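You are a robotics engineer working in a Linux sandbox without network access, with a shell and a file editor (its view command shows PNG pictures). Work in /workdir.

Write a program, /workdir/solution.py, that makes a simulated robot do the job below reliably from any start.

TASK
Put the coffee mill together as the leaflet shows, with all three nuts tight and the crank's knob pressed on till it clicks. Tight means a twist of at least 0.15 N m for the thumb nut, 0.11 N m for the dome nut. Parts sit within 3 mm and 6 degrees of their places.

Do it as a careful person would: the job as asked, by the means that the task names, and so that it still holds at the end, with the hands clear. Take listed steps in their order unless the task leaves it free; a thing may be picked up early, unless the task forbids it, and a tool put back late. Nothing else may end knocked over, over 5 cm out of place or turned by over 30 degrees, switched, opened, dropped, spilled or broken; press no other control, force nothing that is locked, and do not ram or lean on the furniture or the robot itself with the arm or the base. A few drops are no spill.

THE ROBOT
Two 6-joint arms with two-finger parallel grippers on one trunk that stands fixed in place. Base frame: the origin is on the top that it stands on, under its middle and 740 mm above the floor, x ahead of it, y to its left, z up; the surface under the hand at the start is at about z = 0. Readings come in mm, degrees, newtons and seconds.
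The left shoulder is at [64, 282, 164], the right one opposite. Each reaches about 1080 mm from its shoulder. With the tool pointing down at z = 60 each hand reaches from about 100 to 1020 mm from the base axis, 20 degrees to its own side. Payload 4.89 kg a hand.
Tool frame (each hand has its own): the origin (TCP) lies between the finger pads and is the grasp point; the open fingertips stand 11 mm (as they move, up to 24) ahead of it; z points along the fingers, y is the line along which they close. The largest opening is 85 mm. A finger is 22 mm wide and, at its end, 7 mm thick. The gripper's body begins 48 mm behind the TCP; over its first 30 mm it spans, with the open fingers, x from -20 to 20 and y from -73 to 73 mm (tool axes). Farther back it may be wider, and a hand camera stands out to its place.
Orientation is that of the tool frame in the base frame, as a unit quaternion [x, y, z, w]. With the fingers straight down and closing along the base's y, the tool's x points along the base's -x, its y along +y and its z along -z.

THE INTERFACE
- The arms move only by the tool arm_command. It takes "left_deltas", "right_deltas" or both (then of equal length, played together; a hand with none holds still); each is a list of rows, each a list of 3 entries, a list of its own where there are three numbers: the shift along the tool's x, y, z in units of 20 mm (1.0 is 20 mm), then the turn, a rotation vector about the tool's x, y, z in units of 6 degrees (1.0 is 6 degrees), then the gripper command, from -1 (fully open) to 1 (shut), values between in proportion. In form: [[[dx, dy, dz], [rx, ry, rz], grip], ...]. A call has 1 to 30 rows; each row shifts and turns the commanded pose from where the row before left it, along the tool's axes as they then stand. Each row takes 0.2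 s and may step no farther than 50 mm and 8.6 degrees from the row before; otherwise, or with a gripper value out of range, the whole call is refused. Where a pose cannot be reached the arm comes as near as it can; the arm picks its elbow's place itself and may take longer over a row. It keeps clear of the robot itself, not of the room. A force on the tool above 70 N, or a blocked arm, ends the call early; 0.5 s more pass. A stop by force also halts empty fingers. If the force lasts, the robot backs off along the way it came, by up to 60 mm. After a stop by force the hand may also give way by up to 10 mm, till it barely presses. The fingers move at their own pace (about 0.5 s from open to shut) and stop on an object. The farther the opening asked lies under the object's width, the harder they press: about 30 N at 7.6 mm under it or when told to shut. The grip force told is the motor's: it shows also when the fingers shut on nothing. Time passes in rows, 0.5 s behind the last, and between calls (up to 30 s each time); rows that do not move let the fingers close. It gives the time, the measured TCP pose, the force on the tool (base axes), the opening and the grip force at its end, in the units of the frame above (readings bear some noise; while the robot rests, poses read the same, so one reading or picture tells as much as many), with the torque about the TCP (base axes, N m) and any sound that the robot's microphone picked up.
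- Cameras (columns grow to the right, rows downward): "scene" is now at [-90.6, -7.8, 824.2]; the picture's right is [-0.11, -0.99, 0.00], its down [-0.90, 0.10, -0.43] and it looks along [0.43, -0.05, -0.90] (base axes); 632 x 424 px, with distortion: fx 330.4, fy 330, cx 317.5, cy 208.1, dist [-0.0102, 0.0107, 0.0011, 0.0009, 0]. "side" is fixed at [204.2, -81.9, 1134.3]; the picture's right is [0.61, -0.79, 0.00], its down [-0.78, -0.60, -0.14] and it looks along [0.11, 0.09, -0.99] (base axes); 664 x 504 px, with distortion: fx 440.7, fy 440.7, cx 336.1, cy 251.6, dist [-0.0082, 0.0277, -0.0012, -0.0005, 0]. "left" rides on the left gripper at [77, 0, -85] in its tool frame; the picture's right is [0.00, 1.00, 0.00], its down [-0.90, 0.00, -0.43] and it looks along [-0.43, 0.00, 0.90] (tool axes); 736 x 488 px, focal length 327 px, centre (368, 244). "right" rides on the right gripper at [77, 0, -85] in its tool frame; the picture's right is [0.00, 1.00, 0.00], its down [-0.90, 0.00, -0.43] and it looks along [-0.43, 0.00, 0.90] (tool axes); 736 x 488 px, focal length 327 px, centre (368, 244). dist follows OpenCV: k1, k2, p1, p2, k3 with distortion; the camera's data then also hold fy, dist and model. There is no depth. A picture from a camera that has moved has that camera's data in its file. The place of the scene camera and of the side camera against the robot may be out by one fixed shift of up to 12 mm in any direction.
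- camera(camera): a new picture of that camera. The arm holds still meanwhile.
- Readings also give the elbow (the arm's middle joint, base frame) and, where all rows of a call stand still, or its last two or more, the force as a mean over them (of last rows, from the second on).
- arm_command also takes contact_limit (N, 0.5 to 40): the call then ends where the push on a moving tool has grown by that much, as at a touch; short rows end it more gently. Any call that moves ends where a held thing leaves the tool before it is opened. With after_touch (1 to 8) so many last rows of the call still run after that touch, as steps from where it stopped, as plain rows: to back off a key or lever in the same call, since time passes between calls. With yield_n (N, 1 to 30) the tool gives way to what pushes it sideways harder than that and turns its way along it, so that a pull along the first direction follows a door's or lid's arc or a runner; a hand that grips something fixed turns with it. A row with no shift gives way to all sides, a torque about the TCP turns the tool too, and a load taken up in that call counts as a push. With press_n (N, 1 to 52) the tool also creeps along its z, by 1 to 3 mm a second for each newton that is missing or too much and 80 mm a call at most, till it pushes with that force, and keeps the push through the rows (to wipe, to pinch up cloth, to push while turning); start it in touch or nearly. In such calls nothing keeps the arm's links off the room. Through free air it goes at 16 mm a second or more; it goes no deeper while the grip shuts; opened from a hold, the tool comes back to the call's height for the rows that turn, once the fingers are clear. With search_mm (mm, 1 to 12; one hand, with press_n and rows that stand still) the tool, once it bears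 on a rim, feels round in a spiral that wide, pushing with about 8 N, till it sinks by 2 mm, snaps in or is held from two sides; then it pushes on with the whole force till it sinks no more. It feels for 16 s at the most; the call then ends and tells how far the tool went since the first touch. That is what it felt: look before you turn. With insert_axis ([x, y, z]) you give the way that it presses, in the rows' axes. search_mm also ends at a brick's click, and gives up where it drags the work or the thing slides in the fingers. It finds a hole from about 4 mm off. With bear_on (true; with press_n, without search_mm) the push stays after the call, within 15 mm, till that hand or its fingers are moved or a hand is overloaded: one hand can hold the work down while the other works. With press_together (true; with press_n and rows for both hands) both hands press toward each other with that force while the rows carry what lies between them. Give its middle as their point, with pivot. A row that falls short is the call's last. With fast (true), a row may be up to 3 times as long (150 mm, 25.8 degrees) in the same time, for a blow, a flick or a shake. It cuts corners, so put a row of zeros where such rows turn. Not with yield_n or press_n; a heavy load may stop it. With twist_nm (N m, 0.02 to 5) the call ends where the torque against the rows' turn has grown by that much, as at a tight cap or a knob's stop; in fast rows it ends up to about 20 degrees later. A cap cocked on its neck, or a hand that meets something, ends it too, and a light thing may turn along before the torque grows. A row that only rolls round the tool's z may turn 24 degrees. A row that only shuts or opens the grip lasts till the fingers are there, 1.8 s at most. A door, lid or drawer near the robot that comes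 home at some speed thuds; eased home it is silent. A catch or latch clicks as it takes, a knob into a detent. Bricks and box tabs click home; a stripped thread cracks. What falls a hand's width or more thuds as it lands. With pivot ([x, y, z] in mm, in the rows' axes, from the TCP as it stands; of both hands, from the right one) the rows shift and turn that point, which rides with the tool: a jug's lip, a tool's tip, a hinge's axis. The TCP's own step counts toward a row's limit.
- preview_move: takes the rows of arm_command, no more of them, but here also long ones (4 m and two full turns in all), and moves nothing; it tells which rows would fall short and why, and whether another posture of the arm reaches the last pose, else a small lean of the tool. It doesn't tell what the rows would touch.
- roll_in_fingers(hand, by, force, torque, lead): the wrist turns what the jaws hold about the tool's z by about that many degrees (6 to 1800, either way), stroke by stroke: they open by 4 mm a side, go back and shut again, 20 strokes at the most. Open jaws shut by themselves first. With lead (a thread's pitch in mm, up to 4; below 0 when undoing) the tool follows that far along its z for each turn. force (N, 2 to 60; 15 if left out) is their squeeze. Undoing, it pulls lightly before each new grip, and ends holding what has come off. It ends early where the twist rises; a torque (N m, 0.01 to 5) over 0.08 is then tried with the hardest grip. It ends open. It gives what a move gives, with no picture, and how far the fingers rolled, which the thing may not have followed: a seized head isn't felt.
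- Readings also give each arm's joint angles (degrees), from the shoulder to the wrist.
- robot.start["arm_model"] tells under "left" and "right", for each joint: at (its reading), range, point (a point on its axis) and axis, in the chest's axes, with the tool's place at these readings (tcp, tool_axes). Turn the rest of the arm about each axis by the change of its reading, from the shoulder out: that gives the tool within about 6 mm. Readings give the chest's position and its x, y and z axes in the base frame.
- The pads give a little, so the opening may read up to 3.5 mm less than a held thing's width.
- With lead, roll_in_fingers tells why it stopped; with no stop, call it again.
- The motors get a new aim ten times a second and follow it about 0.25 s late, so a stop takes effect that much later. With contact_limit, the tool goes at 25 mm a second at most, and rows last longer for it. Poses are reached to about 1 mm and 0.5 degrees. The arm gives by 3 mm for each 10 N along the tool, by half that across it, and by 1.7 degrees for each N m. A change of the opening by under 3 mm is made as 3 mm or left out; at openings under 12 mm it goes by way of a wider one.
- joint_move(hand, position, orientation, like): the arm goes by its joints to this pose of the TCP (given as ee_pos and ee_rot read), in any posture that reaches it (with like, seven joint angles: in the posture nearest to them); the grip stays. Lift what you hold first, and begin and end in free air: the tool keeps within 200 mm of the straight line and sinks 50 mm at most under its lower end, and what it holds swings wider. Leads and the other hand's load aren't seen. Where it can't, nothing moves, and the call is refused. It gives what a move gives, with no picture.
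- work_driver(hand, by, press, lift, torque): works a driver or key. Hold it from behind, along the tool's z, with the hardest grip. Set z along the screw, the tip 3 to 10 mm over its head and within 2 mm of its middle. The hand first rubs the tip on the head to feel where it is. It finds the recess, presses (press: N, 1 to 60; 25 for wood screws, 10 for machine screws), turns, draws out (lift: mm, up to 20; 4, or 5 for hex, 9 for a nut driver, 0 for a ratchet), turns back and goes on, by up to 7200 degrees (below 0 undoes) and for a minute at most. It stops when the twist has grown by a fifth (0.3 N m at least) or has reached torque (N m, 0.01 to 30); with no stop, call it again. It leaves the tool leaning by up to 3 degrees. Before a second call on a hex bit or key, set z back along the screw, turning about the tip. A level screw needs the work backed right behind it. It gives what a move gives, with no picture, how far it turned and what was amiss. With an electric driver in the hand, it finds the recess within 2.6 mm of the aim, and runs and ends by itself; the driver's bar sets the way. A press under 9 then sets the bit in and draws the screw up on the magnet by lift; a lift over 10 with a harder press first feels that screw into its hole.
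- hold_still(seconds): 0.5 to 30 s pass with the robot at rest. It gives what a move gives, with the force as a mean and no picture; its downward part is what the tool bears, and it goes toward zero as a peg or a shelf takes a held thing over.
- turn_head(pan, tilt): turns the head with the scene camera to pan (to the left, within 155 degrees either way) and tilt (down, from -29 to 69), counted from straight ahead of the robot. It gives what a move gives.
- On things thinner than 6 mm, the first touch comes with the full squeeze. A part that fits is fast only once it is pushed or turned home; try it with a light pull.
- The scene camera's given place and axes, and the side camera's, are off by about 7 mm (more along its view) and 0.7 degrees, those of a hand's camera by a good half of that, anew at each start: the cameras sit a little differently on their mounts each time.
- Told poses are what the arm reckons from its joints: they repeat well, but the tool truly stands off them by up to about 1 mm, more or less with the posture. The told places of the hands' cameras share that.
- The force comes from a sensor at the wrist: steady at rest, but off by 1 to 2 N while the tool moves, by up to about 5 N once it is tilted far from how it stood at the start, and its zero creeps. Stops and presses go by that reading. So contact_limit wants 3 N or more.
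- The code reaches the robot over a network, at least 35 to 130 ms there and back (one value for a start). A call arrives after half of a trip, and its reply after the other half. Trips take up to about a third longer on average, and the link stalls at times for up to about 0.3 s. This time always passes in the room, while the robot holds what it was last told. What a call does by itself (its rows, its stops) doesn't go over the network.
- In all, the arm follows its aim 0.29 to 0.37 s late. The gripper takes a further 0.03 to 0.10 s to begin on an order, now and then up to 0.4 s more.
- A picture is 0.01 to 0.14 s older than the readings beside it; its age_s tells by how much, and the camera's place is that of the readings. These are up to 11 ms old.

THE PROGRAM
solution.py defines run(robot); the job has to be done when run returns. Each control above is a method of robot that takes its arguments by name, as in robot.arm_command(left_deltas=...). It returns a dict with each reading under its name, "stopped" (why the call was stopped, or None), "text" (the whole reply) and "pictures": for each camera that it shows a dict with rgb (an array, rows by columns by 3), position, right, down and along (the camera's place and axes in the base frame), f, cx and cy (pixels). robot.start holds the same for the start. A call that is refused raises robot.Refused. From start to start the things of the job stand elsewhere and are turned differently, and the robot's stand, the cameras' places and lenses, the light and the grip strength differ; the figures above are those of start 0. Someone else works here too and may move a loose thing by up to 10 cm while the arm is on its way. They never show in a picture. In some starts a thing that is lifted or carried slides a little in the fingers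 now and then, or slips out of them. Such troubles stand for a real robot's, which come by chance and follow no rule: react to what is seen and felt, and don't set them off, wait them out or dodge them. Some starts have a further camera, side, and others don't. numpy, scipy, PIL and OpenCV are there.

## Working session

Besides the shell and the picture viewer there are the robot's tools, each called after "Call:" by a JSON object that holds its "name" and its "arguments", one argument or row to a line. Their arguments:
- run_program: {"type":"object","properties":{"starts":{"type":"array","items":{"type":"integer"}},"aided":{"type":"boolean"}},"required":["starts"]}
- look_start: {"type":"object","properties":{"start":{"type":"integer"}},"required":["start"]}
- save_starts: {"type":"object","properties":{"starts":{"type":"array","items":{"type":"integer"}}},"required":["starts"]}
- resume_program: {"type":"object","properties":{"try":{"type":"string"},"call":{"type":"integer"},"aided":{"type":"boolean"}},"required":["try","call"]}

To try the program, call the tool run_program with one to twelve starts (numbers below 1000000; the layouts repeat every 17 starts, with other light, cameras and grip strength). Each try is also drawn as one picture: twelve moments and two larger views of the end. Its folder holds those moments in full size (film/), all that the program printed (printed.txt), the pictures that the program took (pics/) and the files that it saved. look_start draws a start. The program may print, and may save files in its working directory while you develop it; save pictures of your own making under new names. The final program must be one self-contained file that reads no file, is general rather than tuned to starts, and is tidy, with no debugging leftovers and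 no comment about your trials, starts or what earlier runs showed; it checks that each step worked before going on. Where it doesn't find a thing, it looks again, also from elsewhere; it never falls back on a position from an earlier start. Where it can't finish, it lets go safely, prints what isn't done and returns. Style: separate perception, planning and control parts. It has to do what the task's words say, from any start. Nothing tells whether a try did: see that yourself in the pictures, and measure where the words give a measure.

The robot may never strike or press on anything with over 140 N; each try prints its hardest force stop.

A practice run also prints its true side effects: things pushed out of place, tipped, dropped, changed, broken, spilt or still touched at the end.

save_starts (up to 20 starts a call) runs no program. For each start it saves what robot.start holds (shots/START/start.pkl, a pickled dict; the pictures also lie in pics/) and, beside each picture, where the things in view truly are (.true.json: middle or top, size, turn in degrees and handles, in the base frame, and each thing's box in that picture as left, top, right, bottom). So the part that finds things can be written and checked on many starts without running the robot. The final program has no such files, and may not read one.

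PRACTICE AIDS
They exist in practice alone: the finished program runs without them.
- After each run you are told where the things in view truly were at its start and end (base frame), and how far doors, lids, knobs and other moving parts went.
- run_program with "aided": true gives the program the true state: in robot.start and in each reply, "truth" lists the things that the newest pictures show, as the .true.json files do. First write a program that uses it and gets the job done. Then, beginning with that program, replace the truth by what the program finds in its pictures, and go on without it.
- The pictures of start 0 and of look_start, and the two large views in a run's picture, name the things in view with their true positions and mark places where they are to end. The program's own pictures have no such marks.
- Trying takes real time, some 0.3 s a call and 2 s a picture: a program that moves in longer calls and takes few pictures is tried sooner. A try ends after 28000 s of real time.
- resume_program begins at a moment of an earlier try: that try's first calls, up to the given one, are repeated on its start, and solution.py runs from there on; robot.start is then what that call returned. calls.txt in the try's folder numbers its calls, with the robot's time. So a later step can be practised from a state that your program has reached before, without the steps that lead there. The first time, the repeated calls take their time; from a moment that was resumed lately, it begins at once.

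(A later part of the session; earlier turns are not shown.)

```bash
cd /workdir && cat src/40_planning.py src/50_arm.py
```

```text
# =============================================================================
# Planning
# =============================================================================

class Kinematics:
    """Closed-form kinematics of one arm, elbow up and wrist down."""
    UPPER, FORE, OFFSET, WRIST, TOOL = 425.0, 392.0, 134.0, 100.0, 242.0
    LIMITS = np.array([[-165, 165], [-90, 107], [10, 160], [-60, 265], [22, 158], [-170, 170]], float)

    def __init__(self, start, hand):
        self.side = -1.0 if hand == "left" else 1.0
        self.shoulder = np.add(start["arm_model"][hand]["point"][0], start["chest position"])

    def solve(self, pose):
        """Joint angles for a tool pose, or None where it is out of reach."""
        x_axis, z_axis = pose[:3, 0], pose[:3, 2]
        wrist = pose[:3, 3] - self.TOOL * z_axis - self.shoulder
        radius = np.hypot(wrist[0], wrist[1])
        if radius < self.OFFSET + 40:
            return None
        heading = np.arctan2(wrist[1], wrist[0]) - np.arcsin(self.side * self.OFFSET / radius)
        ahead = np.array([np.cos(heading), np.sin(heading), 0.0])
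        across = np.array([-ahead[1], ahead[0], 0.0])
        roll = np.arcsin(np.clip(-self.side * z_axis @ across, -1, 1))
        pitch = np.arctan2(-z_axis @ ahead, -z_axis[2])
        link = np.cos(pitch) * ahead - [0, 0, np.sin(pitch)]
        out, up = (wrist - self.WRIST * link) @ ahead, (wrist - self.WRIST * link)[2]
        bend = (out ** 2 + up ** 2 - self.UPPER ** 2 - self.FORE ** 2) / (2 * self.UPPER * self.FORE)
        if abs(bend) > 1:
            return None
        elbow = np.arccos(bend)
        lift = np.arctan2(out, up) - np.arctan2(self.FORE * np.sin(elbow), self.UPPER + self.FORE * bend)
        spin = np.arctan2(link @ pose[:3, 1], -link @ x_axis)
        joints = np.degrees([self.side * heading, lift, elbow, lift + elbow - pitch, np.pi / 2 + roll, self.side * spin])
        inside = np.all(joints >= self.LIMITS[:, 0]) and np.all(joints <= self.LIMITS[:, 1])
        return joints if inside else None

    def frames(self, joints):
        """Frames at the shoulder, the elbow, the three joints of the wrist and the tool."""
        base, lift, elbow, nod, roll, spin = joints
        shoulder = shift(*self.shoulder) @ turn("z", self.side * base)
        fore = shoulder @ turn("y", lift) @ shift(z=self.UPPER) @ turn("y", elbow)
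        first = fore @ shift(z=self.FORE) @ turn("y", -nod)
        second = first @ shift(y=self.side * self.OFFSET)
        third = second @ shift(x=self.WRIST) @ turn("x", self.side * (90 - roll)) @ turn("y", 180)
        return shoulder, fore, first, second, third, third @ turn("z", self.side * spin) @ shift(z=self.TOOL)

    def links(self, joints):
        """The arm as capsules, one row each: two ends and a radius.  Rows 0 to 2 are base, shoulder and upper arm."""
        frames = self.frames(joints)
        shoulder, elbow, first, second, third = (frame[:3, 3] for frame in frames[:5])
        out = self.side * frames[0][:3, 1]
        hand = apply(frames[5], [(0, 0, -262), (0, 0, -170), (0, 0, -170), (0, 0, -100), (0, -50, -65), (0, 50, -65),
                                 (0, -47, -40), (0, -47, 3), (0, 47, -40), (0, 47, 3), (-44, 0, -105), (80, 0, -98)])
        ends = np.vstack([shoulder * [1, 1, 0], shoulder, shoulder, shoulder + 150 * out, shoulder + 138 * out,
                          elbow + 138 * out, elbow + 150 * out, elbow, elbow, first, first, second, second, third, hand])
        return np.c_[ends.reshape(-1, 6), [65, 62, 48, 62, 40, 42, 42, 40, 40, 24, 12, 12, 22]]


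def capsule_gap(these, those):
    """The narrowest gap between two sets of capsules."""
    points, radii = beads(these)
    offsets, runs = points[:, None] - those[:, :3], those[:, 3:6] - those[:, :3]
    along = np.clip((offsets * runs).sum(-1) / (runs * runs).sum(-1), 0, 1)
    return (np.linalg.norm(offsets - along[..., None] * runs, axis=-1) - radii[:, None] - those[:, 6]).min()


class Room:
    """How high whatever stands on the table reaches, cell by cell; a hand is clear where it stays above that.

    `shunned` are tool poses at which a grasp has failed before.
    """
    CHART = Chart(1.5, (-150, -720), (780, 720))
    BOOM = np.array([[-5.0, 0, 108, -100, 0, 825, 0]])
    MAST = np.array([[0, 0, 0, 0, 0, 20, 48], [-45, 0, 80, 45, 0, 80, 36], [*BOOM[0, :6], 30]])

    def __init__(self, fixed, things, depth, shunned=()):
        self.heights, self.depth, self.shunned, self.grown = fixed.copy(), depth, shunned, {}
        for thing in things:
            points = apply(thing.pose, thing.kind.solid.skin)
            np.maximum.at(self.heights, self.CHART.cells(points), points[:, 2].astype(np.float32))

    @classmethod
    def round_robot(cls, heights):
        """Guessed heights of what stands about, with the robot's mast put in and room left under its shoulders."""
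        x, y = np.moveaxis(cls.CHART.places, -1, 0)
        mast = np.maximum(48 * (np.hypot(x, y) < 52), 108 * ((np.abs(x) < 74) & (np.abs(y) < 29)))
        ceiling = np.where(np.hypot(x - 60, np.abs(y) - 420) < 222, 90, TALL)
        return np.maximum(np.minimum(heights, ceiling), mast).astype(np.float32)

    def sinks(self, points, margin):
        """How deep each point lies in things that are grown sideways by `margin`."""
        if margin not in self.grown:
            size = 2 * int(round(margin / self.CHART.cell)) + 1
            self.grown[margin] = cv2.dilate(self.heights, cv2.getStructuringElement(cv2.MORPH_ELLIPSE, (size, size)))
        return self.grown[margin][self.CHART.cells(points)] - points[..., 2]

    def crowding(self, tools, gap):
        """For each tool pose a cost that grows as the hand nears something; infinite where it would touch."""
        tools = np.asarray(tools, np.float32)
        points = Gripper.skin(round(gap)) @ tools[:, :3, :3].transpose(0, 2, 1) + tools[:, None, :3, 3]
        cost = sum(np.minimum((self.sinks(points - [0, 0, drop], wide) > 0).sum(axis=1) ** 0.5 / 12, 1.5) * weight
                   for wide, drop, weight in ((8, 0, 1.0), (20, 0, 0.5)))
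        for pose in self.shunned:
            misses = np.linalg.norm(tools - pose, axis=1)
            cost += 4.0 * ((misses[:, 3] < 14) & (misses[:, :3].max(axis=1) < 0.6))
        touches = (self.sinks(points, 3).max(axis=1) > -0.6) | (points[..., 0].max(axis=1) > self.depth)
        return np.where(touches, np.inf, cost)


class Reach:
    """Judges the poses of one arm while the other, given by its links, stands still."""

    def __init__(self, kinematics, other, room):
        self.kinematics, self.other, self.room = kinematics, other, room

    def strain(self, joints):
        """A cost that grows as the arm nears the robot, the room or its limits; infinite where it cannot go."""
        if joints is None:
            return np.inf
        links = self.kinematics.links(joints)
        wrist, radii = beads(links[4:8])
        if (wrist[:, 0] + radii).max() > self.room.depth or self.room.sinks(wrist - [0, 0, 55], 45).max() > 0:
            return np.inf
        shoulder = np.linspace(links[1, :3], links[1, :3] + 1.13 * (links[1, 3:6] - links[1, :3]), 6)
        if self.room.sinks(shoulder - [0, 0, 66], 45).max() > 0:
            return np.inf
        gap = min(capsule_gap(links[2:], self.other) - 8, capsule_gap(links[5:], links[:3]),
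                  capsule_gap(links[3:], Room.BOOM) - 5)
        limits = Kinematics.LIMITS
        play = min((joints - limits[:, 0]).min(), (limits[:, 1] - joints).min())
        return np.inf if gap < 24 else max(0.0, 1 - (gap - 24) / 30) * 3 + max(0.0, 1 - play / 12)

    def effort(self, tools):
        """The greatest strain over poses that lie near one another, and the joints at the first."""
        first, worst = self.kinematics.solve(tools[0]), 0.0
        for tool in tools:
            joints = self.kinematics.solve(tool)
            worst = max(worst, self.strain(joints))
            if worst == np.inf or np.abs(joints - first).max() > 90:
                return np.inf, None
        return worst, first

    def stretch(self, tools):
        """How many of these poses the arm can run through from the first on, and the greatest strain on the way."""
        worst, last = 0.0, self.kinematics.solve(tools[0])
        for count, tool in enumerate(tools):
            joints = self.kinematics.solve(tool)
            if self.strain(joints) == np.inf or np.abs(joints - last).max() > 30:
                return count, worst
            worst, last = max(worst, self.strain(joints)), joints
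        return len(tools), worst

    def passable(self, joints, skin):
        """Whether the arm, with the points `skin` riding on its tool, has a wide berth in each of these postures."""
        for posture in joints:
            points = apply(self.kinematics.frames(posture)[5], skin)
            if (self.room.sinks(points, 20).max() > -14 or points[:, 0].max() > self.room.depth
                    or self.strain(posture) == np.inf):
                return False
        return True

    def route(self, start, end, skin):
        """Legs from `start` to `end`: straight up, across by the joints, straight down."""
        side = -self.kinematics.side
        places = [(x, side * y, 300) for x, y in ((400, 150), (380, 300), (300, 60), (340, 420))]
        inward = [[shift(*(place - pose[:3, 3])) @ pose for pose in (start, end)] for place in places]
        detours = ([[]] + [[pose] for pair in inward for pose in pair] + inward
                   + [[tool_pose(place, yaw)] for place in places for yaw in (0, 90, -90)])
        for detour in detours:
            for height in np.arange(min(start[2, 3], end[2, 3]), 441, 20):
                stops = [raised(pose, max(0, height - pose[2, 3])) for pose in [start] + detour + [end]]
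                corners = [self.kinematics.solve(pose) for pose in stops]
                if any(corner is None for corner in corners):
                    continue
                joints = np.vstack([np.linspace(a, b, 2 + int(np.abs(b - a).max() / 3))
                                    for a, b in zip(corners, corners[1:])])
                if self.passable(joints[[0, -1, len(joints) // 2]], skin) and self.passable(joints, skin):
                    return [between(start, stops[0], 48), self.sweep(corners), between(stops[-1], end, 48)]
        return None

    def sweep(self, corners):
        """Tool poses, one row apart, on the way through these postures."""
        fine = [self.kinematics.frames(joints)[5] for a, b in zip(corners, corners[1:])
                for joints in np.linspace(a, b, 2 + int(np.abs(b - a).max() * 1.5))]
        poses = [fine[0]]
        for pose, following in zip(fine[1:], fine[2:]):
            step = inverse(poses[-1]) @ following
            if np.linalg.norm(step[:3, 3]) > 47 or np.trace(step) - 2 < 2 * np.cos(np.radians(8.2)):
                poses.append(pose)
        return poses[1:] + [fine[-1]]


class Stop:
    """Places to take a part from or to put it, as (pose, cost) pairs, and how the arms can hold it there.

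    `way` are shifts in the base frame that the hand has to be able to make from there.
    """

    def __init__(self, places, room, reaches, way=((0, 0, 70),)):
        self.places, self.room, self.reaches = sorted(places, key=lambda place: place[1]), room, reaches
        self.way, self.known = [shift(*step) for step in ((0, 0, 0),) + tuple(way)], {}

    def holds(self, grasp):
        """For each arm that can, the ways to use this grasp here, as (cost, joints, pose of the part)."""
        if grasp not in self.known:
            found = self.known[grasp] = {}
            places = [(pose, cost) for pose, cost in self.places if grasp.suits(pose)][:120]
            costs = self.room.crowding([pose @ grasp.tool for pose, _ in places], grasp.opening) if places else []
            for cost, k in sorted((a + places[k][1], k) for k, a in enumerate(costs) if a < np.inf):
                for arm, reach in self.reaches.items():
                    if len(found.get(arm, ())) < 24:
                        strain, joints = reach.effort([step @ places[k][0] @ grasp.tool for step in self.way])
                        if strain < np.inf:
                            found.setdefault(arm, []).append((cost + strain, joints, places[k][0]))
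        return self.known[grasp]


class Transfer(typing.NamedTuple):
    """A planned pick and place: the arm, its grasp, the part's pose when taken and when set down."""
    cost: float
    arm: object
    grasp: Grasp
    source: np.ndarray
    goal: np.ndarray


def cheapest_transfer(source, target, grasps):
    """The best way from one Stop to another with one of the grasps; None if there is none."""
    best = None
    for grasp in grasps:
        if best is not None and grasp.cost > best.cost - 1.0:
            break
        for arm, picks in source.holds(grasp).items():
            places = target.holds(grasp).get(arm, ())
            for (first, taking, start), (second, setting, goal) in itertools.product(picks, places):
                travel = np.abs(taking - arm.joints).max() + np.abs(setting - taking).max()
                cost = grasp.cost + first + second + travel / 200 + 0.3 * arm.parked
                if best is None or cost < best.cost:
                    best = Transfer(cost, arm, grasp, start, goal)
    return best


class Errand:
    """Plans the moves of one part while all else stands still.

    `room` holds all else; `spare` also holds the places that are kept free; `near` is where it is wanted.
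    """

    def __init__(self, thing, room, spare, reaches, near):
        self.thing, self.kind, self.room, self.spare, self.reaches, self.near = (
            thing, thing.kind, room, spare, reaches, near)
        self.here = self.stop([(thing.pose, 0.0)])

    def stop(self, places, reaches=None):
        return Stop([(pose @ spin, cost) for pose, cost in places for spin in self.kind.spins_in(pose)],
                    self.room, reaches or self.reaches)

    def onward(self, pose, target, grasps):
        """The best transfer to `target` with the part lying in this pose."""
        return cheapest_transfer(self.stop([(pose, 0.0)], target.reaches), target, grasps)

    def within_reach(self):
        return any(self.here.holds(grasp) for grasp in self.kind.grasps)

    def free_spots(self, rest):
        """Places, best first, where the part can lie in pose `rest` with room all round and in easy reach."""
        solid, spots = self.kind.solid, []
        outline = apply(rest, solid.skin[::len(solid.skin) // 150]) * [1, 1, 0]
        yaws = np.arange(0, self.kind.period or 360, 30) if self.kind.shows_turn(rest) else [0]
        for x, y, yaw in itertools.product(np.arange(230, self.room.depth - 110, 25), np.arange(-450, 451, 25), yaws):
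            pose = flat_pose(x, y, yaw) @ shift(*-outline.mean(axis=0))
            points, place = apply(pose, outline), pose[:2, 3]
            if np.hypot(x - 60, abs(y) - 420) > 285 and self.spare.sinks(points, 20).max() <= 0:
                crowded = sum((self.spare.sinks(points, margin) > 0).mean() ** 0.3 for margin in (32, 45))
                travel = np.linalg.norm(place - self.thing.pose[:2, 3]) + np.linalg.norm(place - self.near)
                spots.append((pose @ rest, crowded + travel / 500 + abs(x - 340) / 300, (x, y, yaw)))
        chosen = []
        for pose, cost, (x, y, yaw) in sorted(spots, key=lambda spot: spot[1]):
            if all(yaw != other[2] or np.hypot(x - other[0], y - other[1]) > 55 for other in chosen):
                chosen.append((x, y, yaw))
                yield pose, cost

    def aside(self):
        """A transfer to any free spot."""
        for rest in self.kind.rests_toward(self.thing.pose):
            plan = cheapest_transfer(self.here, self.stop(itertools.islice(self.free_spots(rest), 60)), self.kind.grasps)
            if plan is not None:
                return plan
        return None

    def relay(self, target, grasps):
        """A transfer to a spot from which the part can go on to `target`, at once or by further spots."""
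        for rest in self.kind.rests_toward(self.thing.pose):
            onward = ((pose, cost, self.onward(pose, target, grasps))
                      for pose, cost in itertools.islice(self.free_spots(rest), 150))
            spots = ((pose, cost + 0.7 * plan.cost) for pose, cost, plan in onward if plan is not None)
            target, grasps = self.stop(itertools.islice(spots, 120 // len(self.kind.spins_in(rest)) // 2 + 4)), self.kind.grasps
            plan = cheapest_transfer(self.here, target, grasps)
            if plan is not None:
                return plan
        return None


def footprint(low, high, step=10.0):
    """Points all over a rectangle on the table."""
    axes = [np.linspace(a, b, 2 + int((b - a) / step)) for a, b in zip(low[:2], high[:2])]
    return np.stack(np.meshgrid(*axes, [0.0]), -1).reshape(-1, 3)


def stands(case, loose, room):
    """Poses for the case with a lane for the drawer before it, best first, each with the parts that are in the way."""
    under = footprint((-66, -66), (66, 66))
    lane = footprint((-56, -205), (56, -66))
    rooms = [Room(np.zeros_like(room.heights), [thing], room.depth) for thing in loose]
    grid = itertools.product(np.arange(260, room.depth - 200, 20), np.arange(-100, 101, 20), np.arange(0, 360, 15))
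    poses = np.array([case.footing] + [flat_pose(*place) for place in grid])
    under, lane = (points @ poses[:, :3, :3].transpose(0, 2, 1) + poses[:, None, :3, 3] for points in (under, lane))
    costs = np.hypot(poses[:, 0, 3] - 330, poses[:, 1, 3]) / 200
    costs[1:] += 1.2 + np.abs([wrap(yaw_of(pose) - yaw_of(poses[0])) for pose in poses[1:]]) / 500
    costs[(room.sinks(under, 20).max(axis=1) > 0) | (room.sinks(lane, 20).max(axis=1) > 0)] = np.inf
    blocked = []
    for thing, alone in zip(loose, rooms):
        covered = alone.sinks(under, 20).max(axis=1) > 0
        covered[0] = False
        in_lane = alone.sinks(lane, 45 if alone.heights.max() > 60 else 14).max(axis=1) > 0
        blocked.append(covered | (in_lane & (thing.kind is not DRAWER)))
    costs += np.sum(blocked, axis=0)
    for k in np.argsort(costs)[:np.isfinite(costs).sum()]:
        yield poses[k], [thing for thing, flags in zip(loose, blocked) if flags[k]]


# =============================================================================
# Control
# =============================================================================

class Arm:
    """One arm: sends its commands and keeps track of where it was told to be."""
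    STROKE = 312.0

    def __init__(self, robot, hand):
        self.robot, self.hand = robot, hand
        self.kinematics, self.mount = Kinematics(robot.start, hand), Mount()
        self.berths = [tool_pose((420, -y * self.kinematics.side, 380)) for y in range(320, 461, 35)]
        self.parking, self.sounds = self.berths[0], []
        self.read(robot.start)
        self.aim, self.opening = self.pose, 85.0
        self.grasp, self.taken, self.imprint = None, None, None

    def read(self, reply):
        reading = {key[len(self.hand) + 1:]: value for key, value in reply.items() if key.startswith(self.hand)}
        self.pose = shift(*reading["ee_pos"])
        self.pose[:3, :3] = Rotation.from_quat(reading["ee_rot"]).as_matrix()
        self.force, self.moment = np.array(reading["contact_force"]), np.array(reading["moment"])
        self.gap, self.joints = reading["finger_gap"], np.delete(reading["joint angles"], 2)
        self.stopped, self.text = reply.get("stopped"), reply.get("text", "")
        self.sounds += [line for line in self.text.splitlines() if line.startswith("heard")]

    @property
    def parked(self):
        return np.linalg.norm(self.aim[:3, 3] - self.parking[:3, 3]) < 10

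    @property
    def wound(self):
        """How far the wrist is rolled from its middle, in the sense that tightens a nut."""
        return self.kinematics.side * self.joints[5]

    def heard(self, *words):
        return any(word in sound for word in words for sound in self.sounds)

    def send(self, control, **arguments):
        try:
            self.read(getattr(self.robot, control)(**arguments))
        except self.robot.Refused as refusal:
            self.aim = self.pose
            raise StepFailed(f"the robot refused a command: {refusal}") from refusal

    def play(self, poses, **options):
        """Runs the tool through these poses; tells whether it got to the last."""
        for first in range(0, len(poses), 30):
            rows = []
            for pose in poses[first:first + 30]:
                step, self.aim = untwist(inverse(self.aim) @ pose).round(6), pose
                rows.append([list(step[:3] / 20), list(step[3:] / 6), float(1 - self.opening / 42.5)])
            self.send("arm_command", **{self.hand + "_deltas": rows}, **options)
            if not (self.stopped or options or self.on_aim(1 + np.abs(rows[-1][:2]).max())):
                self.send("hold_still", seconds=0.7)
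            if self.stopped or not self.on_aim(1 + np.abs(rows[-1][:2]).max()):
                self.aim = self.pose
                return False
        return True

    def on_aim(self, slack):
        miss = untwist(inverse(self.aim) @ self.pose)
        return np.linalg.norm(miss[:3]) < 3.5 * slack and np.linalg.norm(miss[3:]) < 2.5 * slack

    def move(self, *poses):
        stops = [self.aim, *poses]
        return self.play([pose for a, b in zip(stops, stops[1:]) for pose in between(a, b)] + stops[-1:])

    def feel(self, *poses, force=5.0, step=5.0):
        """Moves slowly through the poses and stops at a touch; tells whether it got to the last.

        The tool rests a little off its aim; the same offset is taken out of the new aims.
        """
        lag = np.clip(self.aim[:3, 3] - self.pose[:3, 3], -1.2, 1.2)
        stops = [self.aim] + [shift(*lag) @ pose for pose in poses]
        return self.play([pose for a, b in zip(stops, stops[1:]) for pose in between(a, b, step)], contact_limit=force)

    def press(self, force, poses=None, **options):
        """Pushes straight down, standing still otherwise or going through the poses."""
        axis = [float(value) for value in -self.aim[2, :3]]
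        self.play(poses or [self.aim] * 3, press_n=force, insert_axis=axis, **options)
        self.aim = self.pose

    def weigh(self):
        """The downward pull on the tool at rest."""
        self.send("hold_still", seconds=1.0)
        return -self.force[2]

    def jaws(self, opening):
        self.opening = float(np.clip(opening, 0, 85))
        self.play([self.aim])

    def spin(self, degrees, opening, first=None, **options):
        """Sets the jaws, goes to the pose `first` if one is given, and rolls the wrist."""
        self.opening, start = opening, self.aim if first is None else first
        angles = np.linspace(0, degrees, 2 + int(abs(degrees) / 23.9))
        return self.play([self.aim] + [start @ turn("z", angle) for angle in angles], **options)

    def roll(self, degrees, **options):
        self.send("roll_in_fingers", hand=self.hand, by=degrees, **options)
        self.aim, self.opening = self.pose, float(np.clip(self.gap, 0, 85))

    def look(self):
        picture = Picture(self.robot.camera(camera=self.hand)["pictures"][self.hand], self.mount, self.gap)
        self.pose = picture.tool
        return picture
```

```bash
cd /workdir && cat src/60_hands.py src/65_scout.py
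```

```text
class Lost(StepFailed):
    """A part is not where it was thought to be; it is marked as astray."""

    def __init__(self, thing, why):
        super().__init__(f"the {thing.kind.name} {why}")
        thing.lose()


class Workshop:
    """Both arms and what is known of the table; moves, takes and sets down parts."""

    def __init__(self, robot):
        self.robot, self.arms = robot, [Arm(robot, hand) for hand in HANDS]
        self.things, self.reserved, self.shunned, self.bumps = [], [], [], 0
        self.fixed, self.depth = Room.round_robot(TALL), 610.0

    def one(self, kind):
        return next(thing for thing in self.things if thing.kind is kind)

    def other(self, arm):
        return self.arms[arm is self.arms[0]]

    def load(self, arm):
        return next((thing for thing in self.things if thing.holder is arm), None)

    def group(self, thing):
        """The thing and all that is fitted to it."""
        return [thing] + [part for fitted in self.things if fitted.holder is thing for part in self.group(fitted)]

    def scenery(self, without=()):
        return [(thing.kind.solid, thing.pose) for thing in self.things if thing not in without]

    def room(self, without=(), extra=()):
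        standing = [thing for thing in self.things if thing not in without and thing.holder not in self.arms]
        return Room(self.fixed, standing + list(extra), self.depth, self.shunned)

    def reaches(self, room):
        """For each arm, what it can reach while the other is parked."""
        parked = {arm: arm.kinematics.links(arm.kinematics.solve(arm.parking)) for arm in self.arms}
        return {arm: Reach(arm.kinematics, parked[self.other(arm)], room) for arm in self.arms}

    # -- moving ---------------------------------------------------------------

    def travel(self, arm, pose, opening=None, alone=True):
        """Takes the tool to `pose` over everything on the table; if `alone`, the other arm is parked first."""
        other, load = self.other(arm), self.load(arm)
        if alone and not other.parked:
            self.travel(other, other.parking, alone=False)
        skin = Gripper.skin(round(max(arm.gap, opening or 0)))[::2]
        if load:
            skin = np.vstack([skin, apply(load.local, load.kind.solid.skin[::len(load.kind.solid.skin) // 300])])
        reach = Reach(arm.kinematics, other.kinematics.links(other.joints), self.room())
        for _ in range(2):
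            legs = reach.route(arm.aim, pose, skin)
            if legs is None:
                raise StepFailed(f"the {arm.hand} arm has no clear way to {pose[:3, 3].round()}")
            arrived = True
            if opening is not None and abs(opening - arm.opening) > 1:
                if legs[0][-1][2, 3] > arm.aim[2, 3] + 2:
                    arrived = arm.play(legs.pop(0))
                arm.opening = opening if arrived else arm.opening
            arrived = arrived and arm.play([stop for leg in legs for stop in leg + leg[-1:]] + [pose])
            self.check_hold(arm)
            if arrived:
                return
            if arm.stopped:
                self.bumps += 1
                loose = [thing for thing in self.things if thing.holder is None]
                if loose:
                    nearest = min(loose, key=lambda thing: np.linalg.norm((thing.pose - arm.pose)[:2, 3]))
                    raise Lost(nearest, f"may have been in the {arm.hand} arm's way")
                break
        raise StepFailed(f"the {arm.hand} arm stopped on its way: {arm.stopped or 'it fell short'}")

    def go_to_any(self, options, opening=None):
        """Takes the handiest arm to the best of the (pose, cost) options; returns that arm, None if none can."""
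        reaches, found = self.reaches(self.room()), []
        for arm, (pose, cost) in itertools.product(self.arms, options):
            strain, joints = reaches[arm].effort([pose])
            if strain < np.inf and reaches[arm].passable([joints], Gripper.skin(85)[::4]):
                busy = arm.parked + 5 * bool(self.load(arm))
                found.append((cost + strain + busy + np.abs(joints - arm.joints).max() / 200, arm, pose))
        if not found:
            return None
        _, arm, pose = min(found, key=lambda option: option[0])
        self.travel(arm, pose, None if self.load(arm) else opening)
        return arm

    def choose_parking(self):
        """Lets each arm wait as far out as its shoulder can swing without meeting a part."""
        for arm, reach in self.reaches(self.room()).items():
            arm.parking = arm.berths[max(0, reach.stretch(arm.berths)[0] - 1)]

    def check_hold(self, arm):
        load = self.load(arm)
        if load and arm.gap < max(arm.grasp.width - 6, 0.25 * arm.grasp.width):
            raise Lost(load, "slipped out of the fingers")

    # -- measuring ------------------------------------------------------------

    def spot(self, thing, pictures, within=8.0):
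        """Measures a thing that stands on the table, with all that is fitted to it; tells whether it was seen."""
        group = self.group(thing)
        members = [(part.kind.solid, part.pose) for part in group]
        turns = thing.kind.shows_turn(thing.pose)
        span = np.arange(-within, within + 0.1, 1.0)
        match = Match(members, thing.footing, pictures, self.scenery(group))
        match.scan(span, span, 0, 0, 0, np.linspace(-0.8, 0.8, 7) * within if turns else 0)
        match.refine((2, 2, 0.3 if thing.kind is CASE else 0.1, 0, 0, 2 * turns)).rate()
        seen = match.support > 0.35 and match.share > 0.1
        if seen:
            thing.local = match.pose
        return seen

    def confirm(self, thing, picture):
        """Makes sure from close by that a part lies as it was thought to."""
        if not self.spot(thing, [picture], 12):
            raise Lost(thing, "is no longer in its place")
        if thing.kind in (DRAWER, CRANK):
            others = self.scenery([thing])
            support = Match([(thing.kind.solid, thing.pose)], thing.pose, [picture], others).rate().support
            turned = end_for_end(thing.kind, thing.pose, [picture], others)
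            if turned.support > support + 0.08:
                thing.local = turned.pose
                raise StepFailed(f"the {thing.kind.name} lies the other way round")

    def examine(self, thing):
        """Looks at a part that may have tumbled from close by and from two sides, to see how it lies."""
        place, pictures, others = apply(thing.pose, thing.kind.solid.middle)[:2], [], self.scenery([thing])

        def view(away, yaw, lean):
            pose = tool_pose((*place, 10), yaw, lean) @ shift(z=-away)
            blocked = hidden(apply(thing.pose, thing.kind.solid.skin[::90]), (pose @ Gripper.CAMERA)[:3, 3], others)
            same = sum(max(0.0, 1 - abs(wrap(yaw - tool_yaw(picture.tool))) / 120) for picture in pictures)
            return pose, away / 40 + abs(lean) / 15 + 3 * same + 8 * blocked.mean()

        for _ in range(2 * (len(thing.kind.rests) > 1)):
            arm = self.go_to_any([view(away, yaw, lean) for away in (65, 100, 150) for yaw in range(0, 360, 20)
                                  for lean in (0, 25)], 85)
            pictures += [arm.look()] if arm else []
        if pictures:
            match = likeliest_lie(thing.kind, place, pictures, others)
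            if match.support > 0.3:
                thing.local = match.pose

    def in_fingers(self, arm, picture, shape):
        """A match for the held part that moves along the pads, along their closing line and upward."""
        frame = shift(*apply(arm.pose, arm.grasp.middle)) @ turn("z", tool_yaw(arm.pose))
        return Match([(shape, self.load(arm).pose)], frame, [picture])

    def gauge_gripped(self, arm):
        """Measures where the fingers have taken a part that still stands."""
        load, picture = self.load(arm), arm.look()
        match = self.in_fingers(arm, picture, load.kind.solid).scan(np.arange(-4, 4.1, 0.5), 0, 0, 0, 0, 0, blur=1.0)
        match.refine((1, 0.3, 0, 0, 0, 0.5 * bool(load.kind.period)), (3, 2, 2, 1.5)).rate()
        if match.support > 0.3:
            load.hand_to(arm, match.pose)
        arm.taken, arm.imprint = load.local, Imprint(picture, load.kind.solid, load.pose)

    def gauge_carried(self, arm, picture):
        """Measures the held part anew; returns how far it has slid or swung since it was taken, in mm or degrees.

        Reflections can feign a move, so a shiny part, and one that has seemed to slide before, need more proof.
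        """
        load, near = self.load(arm), np.arange(-3, 3.1, 0.5)
        spin, doubt = 0.3 * bool(load.kind.period), 0.14 * (1 + load.kind.shiny) + 0.06 * load.slides
        firm, shifted, slid = (self.in_fingers(arm, picture, arm.imprint) for _ in range(3))
        firm.refine((0.15, 0.2, 0.15, 0, 0.1, spin), (2, 2, 1.5, 1.5))
        shifted.scan(near, 0, near, 0, (-3, 0, 3), 0, blur=1.0).refine((1, 0.2, 1, 0.3, 1.5, spin), (3, 2, 2, 1.5))
        slid.scan(0, 0, np.arange(-12, 2.1, 0.5), 0, np.arange(-14, 14.1, 2.0), 0, blur=1.0)
        slid.refine((0.2, 0.2, 1.5, 0.3, 1.5, spin), (3, 2, 2, 1.5))
        match = max((firm, shifted, slid), key=lambda match: match.rate().support - doubt * (match is not firm))
        if match.support > 0.3:
            load.hand_to(arm, match.pose)
        grip = shift(*arm.grasp.middle)
        drift = untwist(inverse(grip) @ load.local @ inverse(arm.taken) @ grip)
        return max(np.linalg.norm(drift[:3]), np.linalg.norm(drift[3:]))

    # -- taking and setting down ----------------------------------------------

    def grip(self, arm, thing, grasp, tool, height):
        """Comes down from `height` over the pose `tool` and shuts the fingers on the thing there."""
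        arm.feel(raised(tool, height), tool, force=8.0)
        why = "is not free: the fingers met something on their way down"
        if arm.pose[2, 3] < tool[2, 3] + 2.5:
            arm.jaws(0)
            arm.grasp, why = grasp, f"is not as it seemed: the fingers closed to {arm.gap:.1f} mm on it"
            if max(grasp.width - 4, 0.25 * grasp.width) < arm.gap < grasp.width + 2:
                return
            arm.jaws(grasp.opening)
        arm.move(raised(tool, height))
        raise Lost(thing, why) if thing.holder is None else StepFailed(f"the {thing.kind.name} {why}")

    def take(self, thing, plan, alone=True):
        """Grips the thing as planned, after a last look at it."""
        arm, grasp = plan.arm, plan.grasp
        thing.local = plan.source
        tool = thing.pose @ grasp.tool
        top = apply(thing.pose, thing.kind.solid.skin)[:, 2].max()
        height = np.clip(top + 45 - tool[2, 3], 40, 80)
        try:
            self.travel(arm, raised(tool, height), grasp.opening, alone)
            self.confirm(thing, arm.look())
            tool = thing.pose @ grasp.tool
            self.grip(arm, thing, grasp, tool, height)
        except StepFailed:
            self.shunned.append(tool)
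            raise
        off = apply(inverse(arm.pose), tool[:3, 3])
        thing.holder, thing.local = arm, shift(off[0], 0, off[2]) @ inverse(grasp.tool)
        self.gauge_gripped(arm)

    def release(self, arm, holder=None, pose=None):
        self.load(arm).hand_to(holder, pose)
        arm.jaws(arm.grasp.opening)

    def set_down(self, arm, goal):
        """Stands what the arm holds on the table."""
        thing = self.load(arm)
        self.travel(arm, raised(goal, 25) @ inverse(thing.local))
        self.gauge_carried(arm, arm.look())
        arm.feel(raised(goal, 12) @ inverse(thing.local), raised(goal, -5) @ inverse(thing.local),
                 force=8.0 if thing.kind is CASE else 4.0)
        self.check_hold(arm)
        if thing.pose[2, 3] - goal[2, 3] > 10:
            self.reserved.append(Thing(thing.kind, goal))
            raise StepFailed(f"the {thing.kind.name} came down on something")
        self.release(arm, None, goal)

    def carry(self, thing, plan):
        self.take(thing, plan)
        self.set_down(plan.arm, plan.goal)
        if min(plan.source[2, 2], plan.goal[2, 2]) < 0.95:
            self.examine(thing)

    def put_away(self, arm):
        """Sets what the arm holds on a free spot."""
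        thing = self.load(arm)
        errand = self.errand(thing)
        for rest in thing.kind.rests:
            holds = errand.stop(itertools.islice(errand.free_spots(rest), 60)).holds(arm.grasp).get(arm)
            if holds:
                return self.set_down(arm, min(holds, key=lambda hold: hold[0])[2])
        raise StepFailed(f"there is no free spot for the {thing.kind.name}")

    # -- fetching -------------------------------------------------------------

    def errand(self, thing, without=(), extra=()):
        """Planning for one part, as if the things in `without` were gone and those in `extra` were there."""
        room = self.room([thing, *without], extra)
        spare = self.room([thing, *without], [*extra, *self.reserved])
        return Errand(thing, room, spare, self.reaches(room), self.one(CASE).pose[:2, 3])

    def make_room(self, thing):
        """Moves away a neighbour that keeps the hands from the thing."""
        loose = [part for part in self.things if part.holder is None and part is not thing and part.kind is not CASE]
        loose.sort(key=lambda part: np.linalg.norm(part.pose[:2, 3] - thing.pose[:2, 3]))
        for count in range(1, 4):
            if self.errand(thing, loose[:count]).within_reach():
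                for part in reversed(loose[:count]):
                    plan = self.errand(part).aside()
                    if plan is not None:
                        return self.carry(part, plan)
        raise Lost(thing, "lies where no hand can get at it")

    def move_aside(self, thing):
        for _ in range(4):
            plan = self.errand(thing).aside()
            if plan is not None:
                return self.carry(thing, plan)
            self.make_room(thing)
        raise StepFailed(f"there is no free spot for the {thing.kind.name}")

    def stage(self, thing, grasps, places, way, reaches=None):
        """Plans to bring the thing to one of the places at the mill; first moves it to a handier spot if need be.

        If `reaches` are given, they hold for that last transfer.
        """
        for attempt in range(8):
            errand = self.errand(thing)
            target = Stop(places, self.room([thing] + self.group(self.one(CASE))), reaches or errand.reaches, way)
            if not any(target.holds(grasp) for grasp in grasps):
                break
            plan = errand.onward(thing.pose, target, grasps) if thing.upright else None
            relay = errand.relay(target, grasps) if plan is None or plan.cost - plan.grasp.cost > 5 + attempt else None
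            if relay is not None:
                self.carry(thing, relay)
            elif plan is not None:
                return plan
            else:
                self.make_room(thing)
        raise StepFailed(f"no hand can bring the {thing.kind.name} to its place")


class Scout(Workshop):
    """Finds the parts on the table, at first and whenever one has gone astray."""
    STATIONS = [(460, -400, 60), (420, -280, 30), (380, 80, -30), (460, -160, 60), (260, -160, 150), (260, -340, 120)]
    CLOSER = [(x, y) for y in range(-440, 441, 220) for x in ((160, 320, 470) if abs(y) < 300 else (300, 470))]
    TABLE = (0, -600), (640, 600)

    def snap(self, arm):
        """A picture in which it is known what the robot's own limbs hide."""
        other, picture = self.other(arm), arm.look()
        picture.limbs = Limbs(np.vstack([Room.MAST, arm.kinematics.links(arm.joints)[:6],
                                         other.kinematics.links(other.joints)]))
        return picture

    def survey(self):
        """Pictures of the whole table from high above, by both hands."""
        pictures = []
        for arm in sorted(self.arms, key=lambda arm: arm.parked):
            for x, y, yaw in self.STATIONS:
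                pose = tool_pose((x, arm.kinematics.side * y, 330), arm.kinematics.side * yaw, -25)
                self.travel(arm, pose, None if self.load(arm) else 85)
                pictures.append(self.snap(arm))
        return pictures

    def look_over(self, places):
        """A picture of each of these places that a hand can get over, from nearer by."""
        pictures = []
        for place in places:
            options = [(tool_pose((*place, z), yaw, lean) @ shift(back), abs(lean + 25) / 20 + z / 60 + back / 60)
                       for z in (230, 320) for yaw in range(0, 360, 30) for lean, back in ((-25, 0), (0, 0), (0, 120))]
            arm = self.go_to_any(options, 85)
            if arm:
                pictures.append(self.snap(arm))
        return pictures

    def look_round(self, arm, point):
        """Three pictures with the open hand over a point, the wrist turned between them."""
        middle = arm.kinematics.solve(tool_pose(point, 90 * arm.kinematics.side))
        if middle is None:
            raise StepFailed(f"the {arm.hand} arm does not reach {np.round(point)}")
        pictures = []
        for spin in np.array([-70, 0, 70]) * (-1 if arm.joints[5] > 0 else 1):
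            self.travel(arm, arm.kinematics.frames(np.r_[middle[:5], spin])[5], 85)
            pictures.append(arm.look())
        return pictures

    def discover(self, kinds, overview):
        """Adds a part of each of these kinds to the things; looks again from nearer by for those not seen."""
        for again in (False, True):
            overview, missing = Overview(self.look_over(self.CLOSER), *self.TABLE) if again else overview, []
            for kind in kinds:
                pose = overview.find(kind, self.things, kind.usual_rest)
                if pose is None:
                    missing.append(kind)
                else:
                    self.things.append(Thing(kind, pose))
            if not missing:
                return
            kinds = missing
        raise StepFailed("not found: " + ", ".join(kind.name for kind in kinds))

    def explore(self):
        """Finds all parts, and whatever else stands on the table."""
        self.things, self.fixed = [], Room.round_robot(TALL)
        for arm in self.arms:
            arm.move(raised(arm.aim, max(0.0, arm.parking[2, 3] - arm.aim[2, 3])), arm.parking)
        pictures = self.survey()
        for arm in self.arms:
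            calibrate_on_fingers([picture for picture in pictures if picture.mount is arm.mount])
        self.discover([CASE], Overview(pictures, *self.TABLE))
        self.fixed = Room.round_robot(obstacle_heights(pictures, self.things, Room.CHART))
        self.calibrate()
        self.discover(KINDS[1:], Overview(pictures, *self.TABLE))
        self.fixed = Room.round_robot(obstacle_heights(pictures, self.things, Room.CHART))
        self.depth = max(self.depth, *(thing.pose[0, 3] + 75 for thing in self.things))

    def calibrate(self):
        """Learns how each hand's camera sits, from the case seen at three turns of the wrist."""
        case = self.one(CASE)
        for arm in sorted(self.arms, key=lambda arm: arm.parked):
            pictures = self.look_round(arm, (*case.pose[:2, 3], 210))
            calibrate_on_fingers(pictures)
            if not self.spot(case, pictures, 10):
                raise StepFailed("the case is no longer in its place")
            pose = calibrate_on_solid(pictures, CASE.solid, case.pose, [])
            case.local = flat_pose(*pose[:2, 3], yaw_of(pose), pose[2, 3])

    def find_opening(self):
        """Looks at the case from the side, to tell the face with the drawer's opening from the opposite one."""
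        case, contrasts = self.one(CASE), {}
        for flip in (0, 180):
            face = case.pose @ turn("z", flip) @ shift(y=-58)
            options = [(face @ turn("z", bearing) @ tool_pose((0, -away, z), 90, lean), abs(bearing) / 20 + z / 50)
                       for bearing in range(-45, 46, 15) for away, z in ((130, 165), (90, 165), (150, 230))
                       for lean in (0, 15)]
            arm = self.go_to_any(options, 85)
            if arm:
                picture = arm.look()
                self.spot(case, [picture], 6)
                contrasts[flip] = lintel_contrast(picture, case.pose @ turn("z", flip))
        if not contrasts:
            raise StepFailed("no hand can look at the case's front or back")
        case.local = case.local @ turn("z", max((0, 180), key=lambda flip: contrasts.get(flip, 0.33)))

    def find_again(self, thing):
        """Looks for a part round its last place, then all over the table, and takes note of others that have moved."""
        place = np.clip(thing.pose[:2, 3], *self.TABLE)
        searches = [(lambda: self.look_over(place + [(-50, -60), (60, 0), (-50, 60)]), (place - 170, place + 170)),
                    (self.survey, self.TABLE), (lambda: self.look_over(self.CLOSER), self.TABLE)]
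        for look, (low, high) in searches:
            overview = Overview(look(), low, high)
            moved = [part for part in self.things if part is not thing and part.holder is None
                     and np.all((low < part.pose[:2, 3]) & (part.pose[:2, 3] < high))
                     and overview.pictures and not self.spot(part, overview.pictures, 6)]
            for part in [thing] + moved if overview.pictures else ():
                self.locate(part, overview, moved)
            if not thing.astray:
                return self.examine(thing)
        raise StepFailed(f"the {thing.kind.name} is nowhere to be seen")

    def locate(self, thing, overview, doubtful):
        group, before = self.group(thing), thing.pose
        known = [part for part in self.things if part not in group and part.holder not in self.arms
                 and not (part in doubtful and part.kind is not thing.kind)]
        fitted = [(part.kind.solid, inverse(before) @ part.pose) for part in group[1:]]
        pose = overview.find(thing.kind, known, thing.kind.rests_toward(before)[-1], fitted, thing.misses)
        if pose is not None:
            flipped = thing.kind is CASE and abs(wrap(yaw_of(pose) - yaw_of(before))) > 90
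            thing.local, thing.astray = pose @ turn("z", 180 * flipped), False
```

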